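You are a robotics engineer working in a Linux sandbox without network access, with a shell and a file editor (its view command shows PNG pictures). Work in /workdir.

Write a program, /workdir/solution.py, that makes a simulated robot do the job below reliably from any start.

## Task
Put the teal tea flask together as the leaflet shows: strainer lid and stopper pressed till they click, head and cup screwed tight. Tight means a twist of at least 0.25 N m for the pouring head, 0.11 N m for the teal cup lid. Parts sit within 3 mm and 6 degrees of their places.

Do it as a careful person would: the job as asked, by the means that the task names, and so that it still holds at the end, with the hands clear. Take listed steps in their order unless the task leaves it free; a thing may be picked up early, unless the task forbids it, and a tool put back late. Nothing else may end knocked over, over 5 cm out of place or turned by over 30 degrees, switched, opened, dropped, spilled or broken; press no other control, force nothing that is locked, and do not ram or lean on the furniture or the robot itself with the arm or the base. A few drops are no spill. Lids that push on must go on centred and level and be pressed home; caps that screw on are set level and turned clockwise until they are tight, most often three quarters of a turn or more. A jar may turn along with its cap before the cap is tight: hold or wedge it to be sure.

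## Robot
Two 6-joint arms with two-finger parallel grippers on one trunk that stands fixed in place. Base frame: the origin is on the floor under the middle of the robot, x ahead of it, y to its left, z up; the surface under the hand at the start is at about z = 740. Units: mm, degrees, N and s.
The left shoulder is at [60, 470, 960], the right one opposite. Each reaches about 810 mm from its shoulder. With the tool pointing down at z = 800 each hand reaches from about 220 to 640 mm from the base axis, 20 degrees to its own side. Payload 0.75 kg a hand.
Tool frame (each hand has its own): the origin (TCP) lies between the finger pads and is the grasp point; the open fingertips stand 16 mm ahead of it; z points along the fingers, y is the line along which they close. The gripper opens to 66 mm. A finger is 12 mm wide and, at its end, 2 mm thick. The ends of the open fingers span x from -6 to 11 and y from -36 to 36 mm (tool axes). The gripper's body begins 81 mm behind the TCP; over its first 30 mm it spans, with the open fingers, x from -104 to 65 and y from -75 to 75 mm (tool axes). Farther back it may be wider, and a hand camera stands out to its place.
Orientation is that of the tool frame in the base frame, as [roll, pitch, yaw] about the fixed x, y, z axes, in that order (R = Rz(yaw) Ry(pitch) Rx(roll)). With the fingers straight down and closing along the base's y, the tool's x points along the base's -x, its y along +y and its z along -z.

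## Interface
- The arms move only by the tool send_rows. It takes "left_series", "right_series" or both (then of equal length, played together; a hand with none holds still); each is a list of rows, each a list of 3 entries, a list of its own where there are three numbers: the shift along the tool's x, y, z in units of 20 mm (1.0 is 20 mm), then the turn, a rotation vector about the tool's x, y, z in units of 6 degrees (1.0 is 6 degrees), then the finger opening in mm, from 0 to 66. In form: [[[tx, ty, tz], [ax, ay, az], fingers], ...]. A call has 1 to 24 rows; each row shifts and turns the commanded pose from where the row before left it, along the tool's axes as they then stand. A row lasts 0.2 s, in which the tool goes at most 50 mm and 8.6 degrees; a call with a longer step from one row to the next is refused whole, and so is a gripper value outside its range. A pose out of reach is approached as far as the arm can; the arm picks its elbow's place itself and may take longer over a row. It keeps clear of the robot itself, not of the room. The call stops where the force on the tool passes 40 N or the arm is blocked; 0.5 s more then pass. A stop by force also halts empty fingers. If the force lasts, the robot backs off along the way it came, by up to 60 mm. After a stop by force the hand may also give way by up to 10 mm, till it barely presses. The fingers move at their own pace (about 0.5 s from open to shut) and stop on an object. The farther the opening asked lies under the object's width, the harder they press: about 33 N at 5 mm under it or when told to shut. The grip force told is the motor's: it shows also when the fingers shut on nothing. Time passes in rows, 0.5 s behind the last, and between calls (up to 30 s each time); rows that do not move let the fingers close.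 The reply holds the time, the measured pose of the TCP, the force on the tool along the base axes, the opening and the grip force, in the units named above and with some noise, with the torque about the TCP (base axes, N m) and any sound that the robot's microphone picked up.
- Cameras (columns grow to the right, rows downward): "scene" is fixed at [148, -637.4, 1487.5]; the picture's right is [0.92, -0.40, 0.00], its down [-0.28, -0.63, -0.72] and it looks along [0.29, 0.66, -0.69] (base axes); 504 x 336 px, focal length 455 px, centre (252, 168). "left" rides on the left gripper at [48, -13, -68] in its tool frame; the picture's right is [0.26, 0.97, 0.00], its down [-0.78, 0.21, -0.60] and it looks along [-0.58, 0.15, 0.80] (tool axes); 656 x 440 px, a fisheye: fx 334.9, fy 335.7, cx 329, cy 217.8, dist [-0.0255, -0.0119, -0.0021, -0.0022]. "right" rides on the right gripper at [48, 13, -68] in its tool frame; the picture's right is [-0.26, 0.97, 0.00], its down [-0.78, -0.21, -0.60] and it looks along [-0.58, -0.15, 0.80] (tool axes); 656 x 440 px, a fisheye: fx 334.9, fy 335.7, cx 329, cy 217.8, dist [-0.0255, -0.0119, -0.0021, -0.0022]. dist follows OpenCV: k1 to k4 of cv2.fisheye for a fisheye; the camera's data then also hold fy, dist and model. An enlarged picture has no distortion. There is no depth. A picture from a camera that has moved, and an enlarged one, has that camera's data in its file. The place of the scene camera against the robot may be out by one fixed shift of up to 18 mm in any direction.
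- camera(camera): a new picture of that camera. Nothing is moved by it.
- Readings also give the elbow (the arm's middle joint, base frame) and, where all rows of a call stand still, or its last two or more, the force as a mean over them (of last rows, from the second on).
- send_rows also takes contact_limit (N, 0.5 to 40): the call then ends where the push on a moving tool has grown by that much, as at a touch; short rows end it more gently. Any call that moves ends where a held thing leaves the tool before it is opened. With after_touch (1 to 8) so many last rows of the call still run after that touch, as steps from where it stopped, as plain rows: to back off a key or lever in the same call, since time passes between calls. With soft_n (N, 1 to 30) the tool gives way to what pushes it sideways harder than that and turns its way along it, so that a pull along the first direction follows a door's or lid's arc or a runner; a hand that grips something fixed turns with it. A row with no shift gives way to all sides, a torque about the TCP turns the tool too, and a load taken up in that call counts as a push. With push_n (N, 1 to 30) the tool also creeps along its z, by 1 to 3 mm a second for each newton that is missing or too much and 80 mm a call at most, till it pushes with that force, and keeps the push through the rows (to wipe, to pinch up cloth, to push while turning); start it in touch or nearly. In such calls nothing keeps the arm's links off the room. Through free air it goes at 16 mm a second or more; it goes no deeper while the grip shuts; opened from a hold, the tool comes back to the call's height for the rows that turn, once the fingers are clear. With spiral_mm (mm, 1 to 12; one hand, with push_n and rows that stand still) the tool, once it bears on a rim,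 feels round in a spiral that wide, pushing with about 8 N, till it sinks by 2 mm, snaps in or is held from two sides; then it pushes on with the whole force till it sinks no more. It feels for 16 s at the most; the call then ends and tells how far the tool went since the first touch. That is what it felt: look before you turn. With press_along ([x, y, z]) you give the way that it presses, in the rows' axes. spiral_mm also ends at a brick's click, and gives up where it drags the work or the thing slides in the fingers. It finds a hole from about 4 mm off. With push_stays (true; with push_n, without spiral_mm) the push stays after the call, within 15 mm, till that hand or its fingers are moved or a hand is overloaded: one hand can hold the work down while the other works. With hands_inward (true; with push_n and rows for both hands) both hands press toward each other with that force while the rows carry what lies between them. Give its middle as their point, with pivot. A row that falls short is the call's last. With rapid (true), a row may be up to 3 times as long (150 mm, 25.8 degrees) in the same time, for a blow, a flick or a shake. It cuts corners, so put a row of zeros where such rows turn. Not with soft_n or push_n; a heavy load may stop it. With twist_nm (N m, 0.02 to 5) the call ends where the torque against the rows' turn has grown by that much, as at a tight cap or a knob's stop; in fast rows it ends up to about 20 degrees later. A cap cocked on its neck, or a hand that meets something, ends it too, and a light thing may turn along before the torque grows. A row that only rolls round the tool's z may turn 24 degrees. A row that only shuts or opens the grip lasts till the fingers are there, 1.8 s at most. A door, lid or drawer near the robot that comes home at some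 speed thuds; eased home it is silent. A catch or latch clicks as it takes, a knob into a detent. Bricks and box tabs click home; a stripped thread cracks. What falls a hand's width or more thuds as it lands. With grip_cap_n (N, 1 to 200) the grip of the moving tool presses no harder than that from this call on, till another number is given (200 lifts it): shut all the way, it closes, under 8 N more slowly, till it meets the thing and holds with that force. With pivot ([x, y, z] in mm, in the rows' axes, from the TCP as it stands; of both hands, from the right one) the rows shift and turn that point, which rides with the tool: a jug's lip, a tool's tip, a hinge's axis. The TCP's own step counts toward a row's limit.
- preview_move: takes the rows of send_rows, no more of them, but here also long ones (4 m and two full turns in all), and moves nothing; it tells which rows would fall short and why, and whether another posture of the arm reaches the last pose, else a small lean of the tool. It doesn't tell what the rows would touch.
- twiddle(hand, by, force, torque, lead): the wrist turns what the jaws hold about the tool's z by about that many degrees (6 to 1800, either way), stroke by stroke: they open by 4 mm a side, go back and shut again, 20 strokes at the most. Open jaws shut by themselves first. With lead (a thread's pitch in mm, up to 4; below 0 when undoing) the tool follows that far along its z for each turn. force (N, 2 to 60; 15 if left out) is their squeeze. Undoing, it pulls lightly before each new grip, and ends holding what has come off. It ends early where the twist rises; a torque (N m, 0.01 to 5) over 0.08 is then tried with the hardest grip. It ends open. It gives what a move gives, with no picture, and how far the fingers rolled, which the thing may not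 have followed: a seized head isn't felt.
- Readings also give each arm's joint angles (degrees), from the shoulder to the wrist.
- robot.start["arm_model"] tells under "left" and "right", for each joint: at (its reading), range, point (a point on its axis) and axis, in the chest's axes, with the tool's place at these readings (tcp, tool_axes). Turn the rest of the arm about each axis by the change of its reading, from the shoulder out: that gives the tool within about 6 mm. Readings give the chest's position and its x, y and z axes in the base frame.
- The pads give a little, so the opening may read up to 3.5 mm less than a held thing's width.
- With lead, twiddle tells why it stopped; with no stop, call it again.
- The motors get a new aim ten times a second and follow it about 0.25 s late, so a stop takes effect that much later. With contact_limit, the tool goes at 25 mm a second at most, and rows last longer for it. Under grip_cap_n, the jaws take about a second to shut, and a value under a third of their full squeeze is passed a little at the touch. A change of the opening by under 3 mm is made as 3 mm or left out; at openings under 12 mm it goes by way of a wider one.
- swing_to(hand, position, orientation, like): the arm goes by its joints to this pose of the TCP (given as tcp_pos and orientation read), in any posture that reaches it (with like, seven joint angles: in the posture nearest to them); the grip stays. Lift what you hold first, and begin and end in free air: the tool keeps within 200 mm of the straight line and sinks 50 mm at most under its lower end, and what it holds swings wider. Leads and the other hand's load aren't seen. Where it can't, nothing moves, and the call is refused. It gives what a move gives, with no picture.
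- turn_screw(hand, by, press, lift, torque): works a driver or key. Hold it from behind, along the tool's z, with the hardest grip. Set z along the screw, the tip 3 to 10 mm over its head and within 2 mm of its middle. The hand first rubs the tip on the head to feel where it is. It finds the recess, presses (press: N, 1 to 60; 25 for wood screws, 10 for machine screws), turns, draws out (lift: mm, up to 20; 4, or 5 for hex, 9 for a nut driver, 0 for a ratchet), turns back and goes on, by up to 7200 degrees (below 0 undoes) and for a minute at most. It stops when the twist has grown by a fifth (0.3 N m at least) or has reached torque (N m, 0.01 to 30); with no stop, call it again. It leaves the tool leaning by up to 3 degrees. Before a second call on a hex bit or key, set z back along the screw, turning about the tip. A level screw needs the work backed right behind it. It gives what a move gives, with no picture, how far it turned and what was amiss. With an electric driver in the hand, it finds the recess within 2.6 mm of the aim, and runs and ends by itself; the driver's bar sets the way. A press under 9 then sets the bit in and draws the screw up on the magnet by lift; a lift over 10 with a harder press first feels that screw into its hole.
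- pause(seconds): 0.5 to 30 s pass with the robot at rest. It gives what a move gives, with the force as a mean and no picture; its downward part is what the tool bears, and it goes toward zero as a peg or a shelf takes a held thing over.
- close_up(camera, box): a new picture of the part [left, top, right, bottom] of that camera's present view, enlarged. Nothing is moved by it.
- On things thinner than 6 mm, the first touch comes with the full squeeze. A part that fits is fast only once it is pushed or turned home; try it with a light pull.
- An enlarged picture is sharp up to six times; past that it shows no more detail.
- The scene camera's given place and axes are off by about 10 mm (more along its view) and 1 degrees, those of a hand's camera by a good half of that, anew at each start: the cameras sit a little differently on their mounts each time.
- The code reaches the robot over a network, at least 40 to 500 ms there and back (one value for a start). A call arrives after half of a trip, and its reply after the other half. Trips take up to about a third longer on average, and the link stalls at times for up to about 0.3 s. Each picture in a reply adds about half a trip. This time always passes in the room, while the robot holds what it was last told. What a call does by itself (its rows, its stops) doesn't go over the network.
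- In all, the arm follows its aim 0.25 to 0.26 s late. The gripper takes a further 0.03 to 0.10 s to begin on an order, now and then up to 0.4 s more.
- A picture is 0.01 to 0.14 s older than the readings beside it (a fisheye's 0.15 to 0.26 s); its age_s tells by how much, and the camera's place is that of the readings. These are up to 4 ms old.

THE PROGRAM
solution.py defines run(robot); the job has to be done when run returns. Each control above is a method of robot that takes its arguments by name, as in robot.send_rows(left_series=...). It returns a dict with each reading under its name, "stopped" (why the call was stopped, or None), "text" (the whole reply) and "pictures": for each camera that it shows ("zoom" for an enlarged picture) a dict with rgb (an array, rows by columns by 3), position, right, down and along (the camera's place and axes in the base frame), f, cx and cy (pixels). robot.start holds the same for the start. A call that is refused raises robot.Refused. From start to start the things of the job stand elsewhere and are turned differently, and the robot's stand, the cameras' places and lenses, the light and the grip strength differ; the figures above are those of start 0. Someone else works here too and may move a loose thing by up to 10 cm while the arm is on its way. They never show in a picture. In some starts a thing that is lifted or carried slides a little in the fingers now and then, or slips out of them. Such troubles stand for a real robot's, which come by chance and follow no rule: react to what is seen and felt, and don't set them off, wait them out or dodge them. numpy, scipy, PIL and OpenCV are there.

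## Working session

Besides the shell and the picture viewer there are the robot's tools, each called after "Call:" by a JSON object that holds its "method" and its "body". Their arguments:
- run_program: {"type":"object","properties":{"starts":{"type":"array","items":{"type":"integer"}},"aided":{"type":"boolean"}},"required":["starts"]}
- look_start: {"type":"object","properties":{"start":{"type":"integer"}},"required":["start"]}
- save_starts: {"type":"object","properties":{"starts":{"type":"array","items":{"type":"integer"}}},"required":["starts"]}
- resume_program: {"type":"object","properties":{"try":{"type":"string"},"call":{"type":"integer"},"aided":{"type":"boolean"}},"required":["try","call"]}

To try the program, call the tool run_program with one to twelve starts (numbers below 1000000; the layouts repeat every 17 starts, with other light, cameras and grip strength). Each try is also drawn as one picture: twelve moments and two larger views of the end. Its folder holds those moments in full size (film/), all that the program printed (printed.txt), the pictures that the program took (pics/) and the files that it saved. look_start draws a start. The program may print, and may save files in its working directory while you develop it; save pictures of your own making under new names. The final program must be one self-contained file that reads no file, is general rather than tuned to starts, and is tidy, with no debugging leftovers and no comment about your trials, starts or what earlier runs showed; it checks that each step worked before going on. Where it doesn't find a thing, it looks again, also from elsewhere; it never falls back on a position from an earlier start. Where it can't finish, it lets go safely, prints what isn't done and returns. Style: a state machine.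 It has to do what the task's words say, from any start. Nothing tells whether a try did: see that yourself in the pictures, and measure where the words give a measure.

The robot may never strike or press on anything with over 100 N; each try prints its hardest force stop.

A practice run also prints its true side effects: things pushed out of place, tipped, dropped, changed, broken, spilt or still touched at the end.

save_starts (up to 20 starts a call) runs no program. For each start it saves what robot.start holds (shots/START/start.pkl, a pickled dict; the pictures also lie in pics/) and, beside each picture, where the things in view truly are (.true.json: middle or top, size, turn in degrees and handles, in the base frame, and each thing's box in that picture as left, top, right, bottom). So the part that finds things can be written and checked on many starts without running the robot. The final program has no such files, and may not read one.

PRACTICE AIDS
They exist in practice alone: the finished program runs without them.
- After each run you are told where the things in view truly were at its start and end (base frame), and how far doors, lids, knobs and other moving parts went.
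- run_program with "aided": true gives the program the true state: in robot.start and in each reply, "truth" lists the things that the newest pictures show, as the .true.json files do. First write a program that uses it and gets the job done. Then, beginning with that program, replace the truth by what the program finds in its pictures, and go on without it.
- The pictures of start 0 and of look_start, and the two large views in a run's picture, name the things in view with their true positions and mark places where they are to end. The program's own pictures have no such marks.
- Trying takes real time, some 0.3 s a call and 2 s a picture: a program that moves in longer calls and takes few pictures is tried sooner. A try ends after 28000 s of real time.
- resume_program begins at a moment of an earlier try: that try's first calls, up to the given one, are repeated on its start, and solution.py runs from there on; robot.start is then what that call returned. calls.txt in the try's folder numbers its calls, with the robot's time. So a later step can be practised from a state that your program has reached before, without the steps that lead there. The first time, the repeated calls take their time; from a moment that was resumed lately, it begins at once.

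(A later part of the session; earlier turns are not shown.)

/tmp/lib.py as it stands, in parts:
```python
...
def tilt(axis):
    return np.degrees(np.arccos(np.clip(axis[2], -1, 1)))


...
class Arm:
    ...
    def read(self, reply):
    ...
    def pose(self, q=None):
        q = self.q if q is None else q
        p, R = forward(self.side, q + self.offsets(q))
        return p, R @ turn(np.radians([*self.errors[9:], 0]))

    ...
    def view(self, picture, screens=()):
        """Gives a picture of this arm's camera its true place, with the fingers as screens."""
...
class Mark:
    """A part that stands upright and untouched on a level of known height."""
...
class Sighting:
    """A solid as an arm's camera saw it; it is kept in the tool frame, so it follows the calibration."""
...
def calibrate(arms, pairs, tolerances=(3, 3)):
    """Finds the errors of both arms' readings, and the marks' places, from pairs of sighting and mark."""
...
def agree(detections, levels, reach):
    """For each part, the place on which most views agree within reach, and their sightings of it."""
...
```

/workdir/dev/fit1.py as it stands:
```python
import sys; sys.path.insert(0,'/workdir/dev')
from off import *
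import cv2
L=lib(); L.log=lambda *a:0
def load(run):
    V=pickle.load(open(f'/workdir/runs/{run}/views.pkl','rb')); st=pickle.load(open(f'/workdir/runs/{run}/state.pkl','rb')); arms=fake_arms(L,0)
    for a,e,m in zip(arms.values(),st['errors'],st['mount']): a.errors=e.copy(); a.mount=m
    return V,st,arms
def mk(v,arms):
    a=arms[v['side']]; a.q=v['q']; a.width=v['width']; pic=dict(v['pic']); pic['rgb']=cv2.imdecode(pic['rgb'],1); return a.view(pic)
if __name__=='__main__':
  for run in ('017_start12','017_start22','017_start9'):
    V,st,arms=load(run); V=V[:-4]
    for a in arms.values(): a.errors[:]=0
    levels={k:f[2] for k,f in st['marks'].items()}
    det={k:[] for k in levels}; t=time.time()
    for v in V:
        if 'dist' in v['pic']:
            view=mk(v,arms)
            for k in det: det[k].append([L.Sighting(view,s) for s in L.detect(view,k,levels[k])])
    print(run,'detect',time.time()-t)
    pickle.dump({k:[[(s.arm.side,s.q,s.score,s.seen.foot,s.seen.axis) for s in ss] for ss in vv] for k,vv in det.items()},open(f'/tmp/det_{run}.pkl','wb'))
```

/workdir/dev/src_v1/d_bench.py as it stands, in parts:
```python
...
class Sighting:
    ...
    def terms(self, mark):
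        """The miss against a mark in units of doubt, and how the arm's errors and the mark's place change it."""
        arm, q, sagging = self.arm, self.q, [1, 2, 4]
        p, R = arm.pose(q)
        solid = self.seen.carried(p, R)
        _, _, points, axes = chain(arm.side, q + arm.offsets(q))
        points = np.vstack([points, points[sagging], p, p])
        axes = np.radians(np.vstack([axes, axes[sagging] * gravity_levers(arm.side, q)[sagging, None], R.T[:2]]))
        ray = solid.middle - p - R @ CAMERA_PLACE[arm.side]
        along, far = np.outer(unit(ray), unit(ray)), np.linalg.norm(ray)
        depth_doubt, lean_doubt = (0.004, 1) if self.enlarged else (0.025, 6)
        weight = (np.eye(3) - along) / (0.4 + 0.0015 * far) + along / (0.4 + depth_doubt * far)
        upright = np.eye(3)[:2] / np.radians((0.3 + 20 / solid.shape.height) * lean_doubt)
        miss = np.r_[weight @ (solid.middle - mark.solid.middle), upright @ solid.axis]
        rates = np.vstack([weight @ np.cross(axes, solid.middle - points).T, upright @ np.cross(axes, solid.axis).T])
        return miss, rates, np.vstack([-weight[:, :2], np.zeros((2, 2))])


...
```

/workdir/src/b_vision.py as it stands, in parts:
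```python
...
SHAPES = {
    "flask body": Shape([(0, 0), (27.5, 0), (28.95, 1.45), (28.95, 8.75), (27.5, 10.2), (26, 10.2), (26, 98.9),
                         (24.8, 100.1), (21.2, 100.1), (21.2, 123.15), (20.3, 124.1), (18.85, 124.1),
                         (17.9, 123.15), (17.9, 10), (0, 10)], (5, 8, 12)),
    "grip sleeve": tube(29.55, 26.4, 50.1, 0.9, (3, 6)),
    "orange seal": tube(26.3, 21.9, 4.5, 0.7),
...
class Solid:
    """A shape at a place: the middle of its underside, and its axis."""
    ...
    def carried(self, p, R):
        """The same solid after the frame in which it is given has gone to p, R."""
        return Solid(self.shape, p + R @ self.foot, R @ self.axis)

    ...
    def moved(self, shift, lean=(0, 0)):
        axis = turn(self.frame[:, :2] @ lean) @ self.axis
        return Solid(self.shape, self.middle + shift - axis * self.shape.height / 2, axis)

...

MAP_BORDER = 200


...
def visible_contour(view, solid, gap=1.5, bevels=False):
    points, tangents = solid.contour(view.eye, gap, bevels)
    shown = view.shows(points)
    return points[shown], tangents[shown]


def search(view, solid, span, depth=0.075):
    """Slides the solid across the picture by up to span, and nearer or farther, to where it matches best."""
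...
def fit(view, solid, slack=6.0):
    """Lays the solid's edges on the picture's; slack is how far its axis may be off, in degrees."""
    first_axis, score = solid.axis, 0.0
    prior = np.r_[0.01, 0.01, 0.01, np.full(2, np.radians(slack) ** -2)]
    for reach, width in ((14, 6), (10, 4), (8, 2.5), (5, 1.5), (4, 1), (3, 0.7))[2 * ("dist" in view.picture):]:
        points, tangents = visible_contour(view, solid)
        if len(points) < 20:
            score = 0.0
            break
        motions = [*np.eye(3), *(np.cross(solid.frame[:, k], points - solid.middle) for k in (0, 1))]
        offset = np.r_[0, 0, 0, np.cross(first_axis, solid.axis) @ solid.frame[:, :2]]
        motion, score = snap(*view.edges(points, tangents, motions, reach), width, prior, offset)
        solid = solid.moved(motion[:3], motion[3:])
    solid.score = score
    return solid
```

```bash
cd /workdir && python3 - <<'E'
s=open('src/b_vision.py').read()
s=s.replace('''    first_axis, score = solid.axis, 0.0
''','''    first_axis, score, enlarged = solid.axis, 0.0, "dist" not in view.picture
''').replace('''[2 * ("dist" in view.picture):]:
        points, tangents = visible_contour(view, solid)
''','''[0 if enlarged else 2:]:
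        points, tangents = visible_contour(view, solid, bevels=enlarged and width < BEV)
''').replace('MAP_BORDER = 200','MAP_BORDER = 200\nBEV = 10  #D')
open('src/b_vision.py','w').write(s)
E
cat > dev/fit2.py <<'E'
import sys; sys.path.insert(0,'/workdir/dev')
from fit1 import *
for run in ('017_start12','017_start22','017_start9'):
    V,st,arms=load(run); V=V[:-4]
    for a in arms.values(): a.errors[:]=0
    levels={k:f[2] for k,f in st['marks'].items()}
    raw=pickle.load(open(f'/tmp/det_{run}.pkl','rb')); det={}
    def sg(k,side,q,score,foot,axis):
        s=L.Sighting.__new__(L.Sighting); s.arm=arms[side]; s.q=q; s.score=score; s.seen=L.Solid(L.SHAPES[k],foot,axis); s.enlarged=False; return s
    det={k:[[sg(k,*x) for x in ss] for ss in vv] for k,vv in raw.items()}
    for reach in (70,25,8):
        chosen=L.agree(det,levels,reach)
        marks={k:L.Mark(L.SHAPES[k],f,levels[k]) for k,(f,_) in chosen.items()}
        pairs=[(s,marks[k]) for k,(_,g) in chosen.items() for s in g]
        L.calibrate(list(arms.values()),pairs,(30,10,5,3,3))
    print(run,len(chosen),[a.errors for a in arms.values()])
    print(' fisheye dz',{k:np.round(np.median([s.seen.carried(*s.arm.pose(s.q)).foot[2]-levels[k] for s in g]),1) for k,(_,g) in chosen.items()})
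    for v in V:
        if 'dist' in v['pic']: continue
        k=v['what']; view=mk(v,arms); view.screens+=[m.solid for kk,m in marks.items() if kk!=k]
        if k not in marks: continue
        out=[]
        s0=L.search(view,marks[k].solid,8)
        for bev in (0,10):
            L.BEV=bev
            for d in (-.03,0,.03):
                f=L.fit(view,s0.moved(d*(s0.middle-view.eye)),1.); out.append('%5.1f(%.2f)'%(f.foot[2]-levels[k],f.score))
            out.append('|')
        print('  %-13s %-5s'%(k,v['side']),*out)
E
python3 dev/fit2.py
```

```text
017_start12 9 [array([ 0.8 , -0.15, -0.69,  1.3 ,  1.86,  0.13, -0.19, -0.27, -0.15,  0.05,  0.4 ]), array([-0.34, -0.07,  0.08, -1.91,  0.6 , -4.74, -0.04,  0.02, -0.03, -0.03,  0.43])]
 fisheye dz {'leaf basket': np.float64(-3.1), 'carry ring': np.float64(-0.1), 'pouring head': np.float64(-0.6), 'strainer lid': np.float64(-22.2), 'flask body': np.float64(-0.3), 'red stopper': np.float64(-6.0), 'cup lid': np.float64(-5.6), 'orange seal': np.float64(-7.9), 'grip sleeve': np.float64(8.2)}
  leaf basket   left    6.0(0.90)   6.0(0.89)   6.0(0.90) |   6.2(0.91)   6.2(0.91)   6.2(0.91) |
  leaf basket   left    5.8(0.89)   5.8(0.89)   5.7(0.89) |   5.9(0.94)   5.9(0.94)   5.9(0.94) |
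  carry ring    left    4.6(0.95)   4.6(0.95)   4.6(0.95) |   4.7(0.89)   4.7(0.89)   4.7(0.89) |
  carry ring    left    4.8(0.94)   4.8(0.94)   4.8(0.93) |   4.7(0.83)   4.7(0.83)   4.7(0.83) |
  pouring head  left    6.3(0.98)   6.3(0.98)   6.3(0.98) |   6.4(0.94)   6.4(0.94)   6.4(0.94) |
  pouring head  left    6.5(0.98)   6.5(0.98)   6.5(0.98) |   6.5(0.91)   6.5(0.91)   6.5(0.91) |
  flask body    left    6.0(0.93)   6.0(0.93)   6.0(0.93) |   6.0(0.93)   6.0(0.93)   6.0(0.93) |
  flask body    left    4.9(0.96)   4.9(0.96)   4.9(0.96) |   4.9(0.95)   4.9(0.95)   4.9(0.95) |
  strainer lid  left    3.6(0.87)   3.6(0.87)   0.9(0.75) |   3.5(0.90)   3.5(0.90)   3.5(0.90) |
  strainer lid  left    4.3(0.89)   3.5(0.84)   1.8(0.77) |   4.2(0.88)   4.2(0.89)   4.2(0.89) |
  red stopper   left    7.8(0.99)   7.8(0.99)   7.8(0.99) |   7.8(0.94)   7.8(0.94)   7.8(0.94) |
  red stopper   left    8.1(0.91)   8.1(0.91)   8.1(0.91) |   8.0(0.93)   8.0(0.93)   8.0(0.93) |
  orange seal   left    5.7(0.99)   5.7(0.99)   5.7(0.99) |   5.7(0.91)   5.7(0.91)   5.7(0.91) |
  orange seal   left    6.1(0.98)   6.1(0.98)   6.1(0.98) |   6.2(0.89)   6.2(0.89)   6.2(0.89) |
  cup lid       left    8.3(0.96)   8.3(0.96)   5.8(0.51) |   8.3(0.94)   8.3(0.94)   8.3(0.94) |
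  cup lid       left    8.5(0.97)   8.5(0.97)   6.3(0.49) |   8.5(0.97)   8.5(0.97)   5.8(0.37) |
  grip sleeve   left    6.7(0.95)   6.7(0.95)   6.7(0.95) |   6.7(0.92)   6.7(0.92)   6.7(0.92) |
  grip sleeve   left    7.5(0.95)   7.5(0.95)   7.5(0.95) |   7.5(0.93)   7.5(0.93)   7.5(0.93) |
  leaf basket   right   8.5(0.89)   8.5(0.89)   8.5(0.89) |   8.5(0.91)   8.5(0.91)   8.5(0.91) |
  leaf basket   right   8.6(0.84)   8.6(0.84)   8.6(0.84) |   8.7(0.88)   8.7(0.88)   8.7(0.88) |
  pouring head  right   6.4(0.97)   6.4(0.97)   6.4(0.97) |   6.4(0.89)   6.4(0.89)   6.4(0.89) |
  pouring head  right   5.7(0.93)   5.7(0.93)   5.7(0.93) |   5.8(0.87)   5.8(0.87)   5.8(0.87) |
  flask body    right   8.8(0.98)   8.8(0.98)   8.8(0.98) |   8.9(0.96)   8.9(0.96)   8.9(0.96) |
  flask body    right   7.7(0.93)   7.7(0.93)   7.7(0.93) |   7.7(0.95)   7.7(0.95)   7.7(0.95) |
  cup lid       right   8.5(0.40)   4.8(0.96)   4.8(0.96) |   8.6(0.44)   4.8(0.94)   4.8(0.94) |
  cup lid       right   4.7(0.98)   4.7(0.98)   4.7(0.98) |   4.8(0.96)   4.8(0.96)   4.8(0.96) |
017_start22 9 [array([-0.19, -0.  , -0.66,  1.59, -1.75, -1.58,  0.01, -0.25, -0.14,  0.01,  0.46]), array([-0.05,  0.09, -0.81, -0.36, -1.75,  1.53, -0.07, -0.32, -0.16,  0.03,  0.42])]
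 fisheye dz {'carry ring': np.float64(-1.7), 'strainer lid': np.float64(-17.4), 'pouring head': np.float64(-2.1), 'red stopper': np.float64(-6.6), 'cup lid': np.float64(-3.5), 'grip sleeve': np.float64(-0.2), 'leaf basket': np.float64(-6.1), 'flask body': np.float64(-3.9), 'orange seal': np.float64(-22.5)}
  carry ring    left    5.2(0.93)   5.2(0.93)   4.8(0.68) |   5.2(0.88)   5.2(0.88)   5.2(0.88) |
  carry ring    left    3.4(0.93)   3.4(0.93)   3.0(0.62) |   3.5(0.89)   3.5(0.89)   3.5(0.89) |
  strainer lid  left    5.9(0.90)   3.4(0.67)   3.4(0.67) |   5.8(0.89)   5.8(0.89)   4.5(0.58) |
  strainer lid  left    4.0(0.88)   4.0(0.88)   0.7(0.69) |   3.9(0.90)   3.9(0.90)   3.9(0.90) |
  pouring head  left    4.4(0.98)   4.4(0.98)   4.4(0.98) |   4.5(0.91)   4.5(0.91)   4.5(0.91) |
  pouring head  left    3.9(0.96)   3.9(0.96)   3.9(0.96) |   4.0(0.91)   4.0(0.91)   4.0(0.91) |
  orange seal   left    3.4(0.99)   3.4(0.99)   3.4(0.99) |   3.4(0.88)   3.4(0.88)   3.4(0.88) |
  orange seal   left    3.8(0.97)   3.8(0.97)   3.8(0.97) |   3.9(0.94)   3.9(0.94)   3.9(0.94) |
  cup lid       left    5.0(0.95)   5.0(0.95)   3.3(0.51) |   5.0(0.95)   5.0(0.95)   4.8(0.69) |
  cup lid       left    5.0(0.92)   5.0(0.92)   3.6(0.51) |   5.0(0.93)   5.0(0.93)   2.8(0.44) |
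  grip sleeve   left    5.2(0.97)   5.2(0.97)   5.2(0.97) |   5.2(0.97)   5.2(0.97)   5.2(0.97) |
  grip sleeve   left    5.2(1.00)   5.2(1.00)   5.2(1.00) |   5.2(0.98)   5.2(0.98)   5.2(0.98) |
  carry ring    right   6.5(0.93)   6.5(0.93)   6.5(0.93) |   6.6(0.95)   6.6(0.95)   6.6(0.95) |
  carry ring    right   7.0(0.94)   7.0(0.94)   4.0(0.46) |   6.9(0.94)   6.9(0.94)   6.9(0.94) |
  pouring head  right   5.4(0.98)   5.4(0.98)   5.4(0.98) |   5.5(0.90)   5.5(0.90)   5.5(0.90) |
  pouring head  right   5.9(0.86)   5.9(0.86)   5.9(0.86) |   6.0(0.89)   6.0(0.89)   6.0(0.89) |
  orange seal   right   6.1(0.98)   6.1(0.97)   6.1(0.97) |   6.1(0.93)   6.1(0.93)   6.1(0.92) |
  orange seal   right   6.2(0.96)   6.2(0.96)   6.2(0.96) |   6.2(0.97)   6.2(0.97)   6.2(0.97) |
  red stopper   right   3.3(0.99)   3.3(0.99)   3.3(0.99) |   3.3(0.95)   3.3(0.95)   3.3(0.95) |
  red stopper   right   3.3(0.97)   3.3(0.97)   3.3(0.97) |   3.4(0.98)   3.4(0.98)   3.4(0.98) |
  cup lid       right   3.1(0.98)   3.1(0.98)   0.9(0.50) |   3.1(0.95)   3.1(0.95)   3.1(0.95) |
  cup lid       right   3.4(0.96)   3.4(0.96)   3.4(0.97) |   3.4(0.97)   3.4(0.97)   3.4(0.97) |
  grip sleeve   right   4.2(0.92)   4.2(0.92)   4.2(0.92) |   4.2(0.90)   4.2(0.90)   4.2(0.90) |
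  grip sleeve   right   6.9(0.90)   6.9(0.90)   6.9(0.90) |   6.9(0.89)   6.9(0.89)   6.9(0.89) |
  leaf basket   right  15.4(0.05)  11.0(0.03)   6.2(0.02) |  14.7(0.03)  10.1(0.03)   8.0(0.03) |
  leaf basket   right  11.0(0.08)   8.5(0.08)   4.1(0.06) |  11.3(0.06)   8.8(0.06)   5.3(0.04) |
  flask body    right   3.8(0.93)   3.8(0.93)   3.8(0.93) |   3.9(0.93)   3.9(0.92)   3.9(0.92) |
  flask body    right   4.3(0.91)   4.3(0.91)   4.3(0.91) |   4.4(0.90)   4.4(0.90)   1.0(0.61) |
017_start9 9 [array([ 0.99, -0.16, -0.37, -0.72,  1.23,  1.51, -0.18, -0.16, -0.04,  0.05,  0.36]), array([-1.09, -0.33, -0.6 ,  3.13,  0.09,  0.81,  0.12, -0.23, -0.07, -0.07,  0.29])]
 fisheye dz {'strainer lid': np.float64(-20.4), 'red stopper': np.float64(-5.0), 'grip sleeve': np.float64(1.4), 'carry ring': np.float64(-0.7), 'cup lid': np.float64(-4.1), 'orange seal': np.float64(-5.4), 'pouring head': np.float64(-3.2), 'leaf basket': np.float64(-8.9), 'flask body': np.float64(-1.1)}
  strainer lid  left    3.2(0.93)   3.2(0.92)   1.5(0.63) |   3.2(0.95)   3.2(0.95)   3.2(0.95) |
  strainer lid  left   -2.5(0.77)  -2.5(0.77)  -2.5(0.77) |   3.6(0.82)   3.6(0.82)   3.6(0.82) |
  orange seal   left    3.6(1.00)   3.6(1.00)   3.6(1.00) |   3.6(0.94)   3.6(0.94)   3.6(0.94) |
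  orange seal   left    3.9(0.98)   3.9(0.97)   3.9(0.97) |   3.9(0.97)   3.9(0.97)   3.9(0.97) |
  red stopper   left    4.0(0.89)   4.0(0.89)   4.0(0.89) |   4.0(0.93)   4.0(0.93)   4.0(0.93) |
  red stopper   left    4.5(0.97)   4.5(0.97)   4.5(0.97) |   4.5(0.98)   4.5(0.98)   4.5(0.98) |
  grip sleeve   left    2.2(0.99)   2.2(0.99)   2.2(0.99) |   2.2(0.91)   2.2(0.92)   2.2(0.92) |
  grip sleeve   left    2.5(0.89)   2.5(0.89)   2.5(0.89) |   2.4(0.88)   2.4(0.88)   2.4(0.88) |
  carry ring    left    3.4(0.94)   3.4(0.94)   3.4(0.94) |   3.4(0.93)   3.4(0.93)   3.4(0.93) |
  carry ring    left    3.2(0.90)   3.2(0.90)   3.2(0.90) |   3.2(0.85)   3.2(0.85)   3.2(0.85) |
  cup lid       left    3.0(0.99)   3.0(0.99)   0.9(0.50) |   3.0(0.96)   3.0(0.96)   3.0(0.96) |
  cup lid       left    3.0(0.96)   3.0(0.96)   3.0(0.96) |   3.2(0.96)   3.2(0.96)   3.2(0.96) |
  flask body    left    4.0(0.98)   4.0(0.98)   4.0(0.98) |   4.0(0.98)   4.0(0.98)   4.0(0.98) |
  flask body    left    4.3(0.97)   4.3(0.97)   4.3(0.97) |   4.3(0.96)   4.3(0.96)   4.3(0.96) |
  strainer lid  right   5.7(0.81)   5.7(0.81)   5.7(0.81) |   5.6(0.88)   5.6(0.88)   5.6(0.88) |
  strainer lid  right   5.4(0.85)   5.4(0.85)   5.4(0.85) |   5.4(0.91)   5.4(0.91)   5.4(0.91) |
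  grip sleeve   right   6.5(0.98)   6.5(0.98)   6.5(0.98) |   6.5(0.97)   6.5(0.97)   6.5(0.97) |
  grip sleeve   right   5.1(0.99)   5.1(0.99)   5.1(0.99) |   5.1(0.98)   5.1(0.98)   5.1(0.98) |
  cup lid       right   5.2(0.97)   5.2(0.97)   5.2(0.97) |   5.3(0.96)   5.3(0.96)   5.3(0.96) |
  cup lid       right   4.1(0.97)   4.1(0.97)   4.1(0.97) |   4.1(0.95)   4.1(0.95)   4.1(0.95) |
  pouring head  right   3.4(0.98)   3.4(0.98)   3.4(0.98) |   3.4(0.90)   3.4(0.90)   3.4(0.90) |
  pouring head  right   3.3(0.99)   3.3(0.99)   3.3(0.99) |   3.3(0.92)   3.3(0.92)   3.3(0.92) |
  flask body    right   4.2(0.98)   4.2(0.98)   4.2(0.98) |   4.3(0.96)   4.3(0.96)   4.3(0.96) |
  flask body    right   4.8(0.97)   4.8(0.97)   4.8(0.97) |   4.9(0.96)   4.9(0.96)   4.9(0.96) |
  leaf basket   right   5.4(0.86)   5.4(0.86)   5.4(0.86) |   5.4(0.90)   5.4(0.90)   5.4(0.90) |
  leaf basket   right   5.4(0.92)   5.4(0.92)   5.4(0.92) |   5.4(0.92)   5.4(0.92)   5.4(0.92) |
```

```bash
cd /workdir && sed -i 's/bevels=enlarged and width < BEV/bevels=enlarged/; /^BEV = 10/d' src/b_vision.py && sed -i 's/depth_doubt, lean_doubt = (0.004, 1) if self.enlarged else (0.025, 6)/depth_doubt, lean_doubt = (0.004, 1) if self.enlarged else (DD, 6)/' src/d_bench.py && cat > dev/fit3.py <<'E'
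import sys; sys.path.insert(0,'/workdir/dev')
from fit1 import *
def sg(arms,k,side,q,score,foot,axis,enl=False):
    s=L.Sighting.__new__(L.Sighting); s.arm=arms[side]; s.q=q; s.score=score; s.seen=L.Solid(L.SHAPES[k],foot,axis); s.enlarged=enl; return s
for run in ('017_start12','017_start22','017_start9'):
    V,st,arms=load(run); V=V[:-4]
    levels={k:f[2] for k,f in st['marks'].items()}
    raw=pickle.load(open(f'/tmp/det_{run}.pkl','rb'))
    near=[]
    for v in V:
        if 'dist' in v['pic']: continue
        k=v['what']; view=mk(v,arms); view.screens+=[L.Solid(L.SHAPES[kk],f) for kk,f in st['marks'].items() if kk!=k]
        s0=L.search(view,L.Solid(L.SHAPES[k],st['marks'][k]),8)
        f=max((L.fit(view,s0.moved(d*(s0.middle-view.eye)),1.) for d in (-.025,0,.025)),key=lambda s:s.score)
        if f.score>.7: near.append((k,L.Sighting(view,f)))
    det={k:[[sg(arms,k,*x) for x in ss] for ss in vv] for k,vv in raw.items()}
    for DD in (.025,.06,.15,1):
        L.DD=DD
        for a in arms.values(): a.errors[:]=0
        for reach in (70,25,8):
            chosen=L.agree(det,levels,reach)
            marks={k:L.Mark(L.SHAPES[k],f,levels[k]) for k,(f,_) in chosen.items()}
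            pairs=[(s,marks[k]) for k,(_,g) in chosen.items() for s in g]
            L.calibrate(list(arms.values()),pairs,(30,10,5,3,3))
        def rep(tag):
            for side in arms:
                d=np.array([s.seen.carried(*s.arm.pose(s.q)).foot-marks[k].solid.foot for k,s in near if s.arm.side==side]); t=[L.tilt(s.seen.carried(*s.arm.pose(s.q)).axis) for k,s in near if s.arm.side==side]
                print(run,tag,side,'mean',d.mean(0),'sd',d.std(0),'tilt %.2f'%np.mean(t),arms[side].errors)
        rep(DD)
    for i in range(0,len(near),6):
        pairs.append((near[i][1],marks[near[i][0]])); L.calibrate(list(arms.values()),pairs)
    rep('some')
    L.calibrate(list(arms.values()),pairs+[(s,marks[k]) for k,s in near],(5,3,3)); rep('all')
E
python3 dev/fit3.py
```

```text
017_start12 0.025 left mean [-3.3   0.94  6.2 ] sd [2.38 2.5  1.4 ] tilt 0.79 [ 0.8  -0.15 -0.69  1.3   1.86  0.13 -0.19 -0.27 -0.15  0.05  0.4 ]
017_start12 0.025 right mean [-2.74 -9.01  6.82] sd [3.15 2.02 1.7 ] tilt 1.31 [-0.34 -0.07  0.08 -1.91  0.6  -4.74 -0.04  0.02 -0.03 -0.03  0.43]
017_start12 0.06 left mean [-2.19  0.81  2.62] sd [1.75 1.8  0.58] tilt 0.44 [ 0.56 -0.01 -0.46  1.2   1.74  0.09  0.02 -0.09  0.18  0.08  0.28]
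017_start12 0.06 right mean [-1.32 -8.37  2.4 ] sd [2.57 2.08 1.42] tilt 1.48 [-0.18  0.17  0.2  -1.59  0.49 -4.67  0.07  0.06 -0.   -0.1   0.31]
017_start12 0.15 left mean [-1.66  0.72  0.75] sd [1.58 1.53 0.35] tilt 0.29 [ 0.45  0.06 -0.34  1.15  1.68  0.07  0.14  0.01  0.34  0.1   0.23]
017_start12 0.15 right mean [-0.75 -8.09  0.52] sd [2.4  2.22 1.31] tilt 1.59 [-0.09  0.27  0.24 -1.45  0.44 -4.65  0.13  0.08  0.01 -0.13  0.25]
017_start12 1 left mean [-1.53  0.7   0.27] sd [1.57 1.48 0.37] tilt 0.26 [ 0.43  0.07 -0.32  1.14  1.67  0.07  0.18  0.03  0.38  0.1   0.21]
017_start12 1 right mean [-0.61 -8.02  0.06] sd [2.37 2.27 1.29] tilt 1.62 [-0.07  0.3   0.26 -1.41  0.43 -4.64  0.14  0.08  0.01 -0.13  0.24]
017_start12 some left mean [-0.41  0.25 -0.31] sd [0.49 0.45 0.33] tilt 0.16 [-0.69  0.35 -0.48  1.    1.87  0.14 -0.09  0.15  0.04  0.13  0.21]
017_start12 some right mean [0.56 0.12 0.36] sd [0.64 1.33 0.7 ] tilt 0.24 [ 0.73  0.01  0.04 -2.51  1.87 -5.25  0.35  0.05 -0.29  0.13  0.12]
017_start12 all left mean [-0.02  0.06  0.02] sd [0.14 0.2  0.27] tilt 0.17 [-0.67  0.57 -0.66  1.02  2.01  0.16 -0.34  0.07 -0.14  0.12  0.21]
017_start12 all right mean [-0.09 -0.    0.08] sd [0.23 0.31 0.66] tilt 0.22 [ 0.79 -0.32  0.5  -2.5   1.42 -5.16  0.56  0.17 -1.29  0.07  0.18]
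017_start22 0.025 left mean [ 0.26 -1.55  4.56] sd [1.86 2.5  0.75] tilt 0.45 [-0.19 -0.   -0.66  1.59 -1.75 -1.58  0.01 -0.25 -0.14  0.01  0.46]
017_start22 0.025 right mean [-0.08  0.94  4.98] sd [1.62 1.98 1.41] tilt 0.31 [-0.05  0.09 -0.81 -0.36 -1.75  1.53 -0.07 -0.32 -0.16  0.03  0.42]
017_start22 0.06 left mean [ 0.98 -0.45  0.99] sd [1.23 1.42 0.41] tilt 0.25 [-0.28  0.17 -0.41  1.38 -2.04 -1.54  0.06 -0.11  0.04  0.04  0.36]
017_start22 0.06 right mean [0.08 0.49 1.99] sd [0.81 0.95 0.77] tilt 0.20 [ 0.07  0.08 -0.45 -0.26 -2.04  1.54  0.08 -0.12  0.03  0.    0.31]
017_start22 0.15 left mean [ 1.18 -0.08 -0.2 ] sd [1.08 1.08 0.45] tilt 0.22 [-0.31  0.22 -0.31  1.32 -2.14 -1.53  0.07 -0.06  0.1   0.04  0.32]
017_start22 0.15 right mean [0.12 0.32 0.97] sd [0.56 0.64 0.58] tilt 0.19 [ 0.12  0.07 -0.33 -0.23 -2.15  1.55  0.13 -0.05  0.1  -0.01  0.27]
017_start22 1 left mean [ 1.22  0.   -0.46] sd [1.05 1.01 0.47] tilt 0.22 [-0.32  0.23 -0.29  1.3  -2.16 -1.52  0.08 -0.05  0.11  0.05  0.31]
017_start22 1 right mean [0.13 0.28 0.75] sd [0.51 0.57 0.54] tilt 0.19 [ 0.13  0.07 -0.3  -0.22 -2.17  1.55  0.15 -0.04  0.11 -0.01  0.26]
017_start22 some left mean [-0.46  0.28 -0.1 ] sd [0.49 0.7  0.19] tilt 0.11 [-0.4  -0.05  0.02  1.41 -2.44 -1.66  0.23 -0.08  0.1   0.06  0.32]
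017_start22 some right mean [-0.05 -0.14  0.11] sd [0.24 0.43 0.32] tilt 0.16 [ 0.04 -0.05 -0.23 -0.21 -2.28  1.52  0.43 -0.04 -0.15  0.    0.25]
017_start22 all left mean [-0.01  0.11  0.02] sd [0.22 0.21 0.19] tilt 0.12 [-0.4  -0.    0.11  1.38 -2.43 -1.56  0.21 -0.58 -0.33  0.06  0.31]
017_start22 all right mean [-0.04 -0.03 -0.02] sd [0.16 0.16 0.32] tilt 0.17 [ 0.07 -0.07 -0.15 -0.2  -2.3   1.53  0.48 -0.25 -0.11 -0.01  0.26]
017_start9 0.025 left mean [-1.49 -0.4   3.47] sd [0.95 0.86 0.64] tilt 0.37 [ 0.99 -0.16 -0.37 -0.72  1.23  1.51 -0.18 -0.16 -0.04  0.05  0.36]
017_start9 0.025 right mean [-1.17  2.01  4.9 ] sd [2.13 1.56 0.91] tilt 0.26 [-1.09 -0.33 -0.6   3.13  0.09  0.81  0.12 -0.23 -0.07 -0.07  0.29]
017_start9 0.06 left mean [-1.55 -0.07  0.92] sd [0.92 0.64 0.5 ] tilt 0.24 [ 0.56 -0.04 -0.13 -0.77  1.03  1.53 -0.17 -0.09 -0.06  0.01  0.27]
017_start9 0.06 right mean [ 2.    0.13 -0.83] sd [1.03 1.02 0.86] tilt 0.45 [-1.33 -0.22 -0.21  3.64 -0.13  0.49  0.45 -0.06  0.03 -0.1   0.12]
017_start9 0.15 left mean [-1.58  0.02 -0.23] sd [1.01 0.58 0.5 ] tilt 0.24 [ 0.47  0.   -0.03 -0.79  0.95  1.53 -0.14 -0.05 -0.04  0.01  0.23]
017_start9 0.15 right mean [ 2.36 -0.16 -2.11] sd [0.96 0.92 1.11] tilt 0.52 [-1.31 -0.18 -0.09  3.72 -0.23  0.46  0.49 -0.    0.08 -0.12  0.07]
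017_start9 1 left mean [-1.59  0.04 -0.49] sd [1.04 0.58 0.51] tilt 0.25 [ 0.45  0.01 -0.01 -0.8   0.93  1.53 -0.14 -0.05 -0.04  0.    0.22]
017_start9 1 right mean [ 2.43 -0.22 -2.39] sd [0.96 0.91 1.16] tilt 0.54 [-1.31 -0.17 -0.07  3.73 -0.25  0.45  0.49  0.01  0.09 -0.12  0.06]
017_start9 some left mean [-0.07 -0.35  0.1 ] sd [0.22 0.47 0.3 ] tilt 0.22 [ 0.68  0.05 -0.19 -0.85  1.22  1.58 -0.06 -0.18 -0.17  0.03  0.27]
017_start9 some right mean [ 0.16  0.98 -0.08] sd [0.58 0.57 0.31] tilt 0.24 [-0.96 -0.27  0.04  3.47 -0.39  0.75  0.26 -0.14 -0.19 -0.14  0.08]
017_start9 all left mean [ 0.06 -0.01 -0.01] sd [0.2  0.25 0.3 ] tilt 0.22 [ 0.78 -0.03 -0.07 -0.87  1.23  1.59  0.04 -0.4   0.46  0.04  0.26]
017_start9 all right mean [ 0.04  0.16 -0.04] sd [0.33 0.31 0.21] tilt 0.16 [-1.   -0.53  0.39  3.5  -0.63  0.71  0.45 -0.31 -0.5  -0.11  0.05]
```

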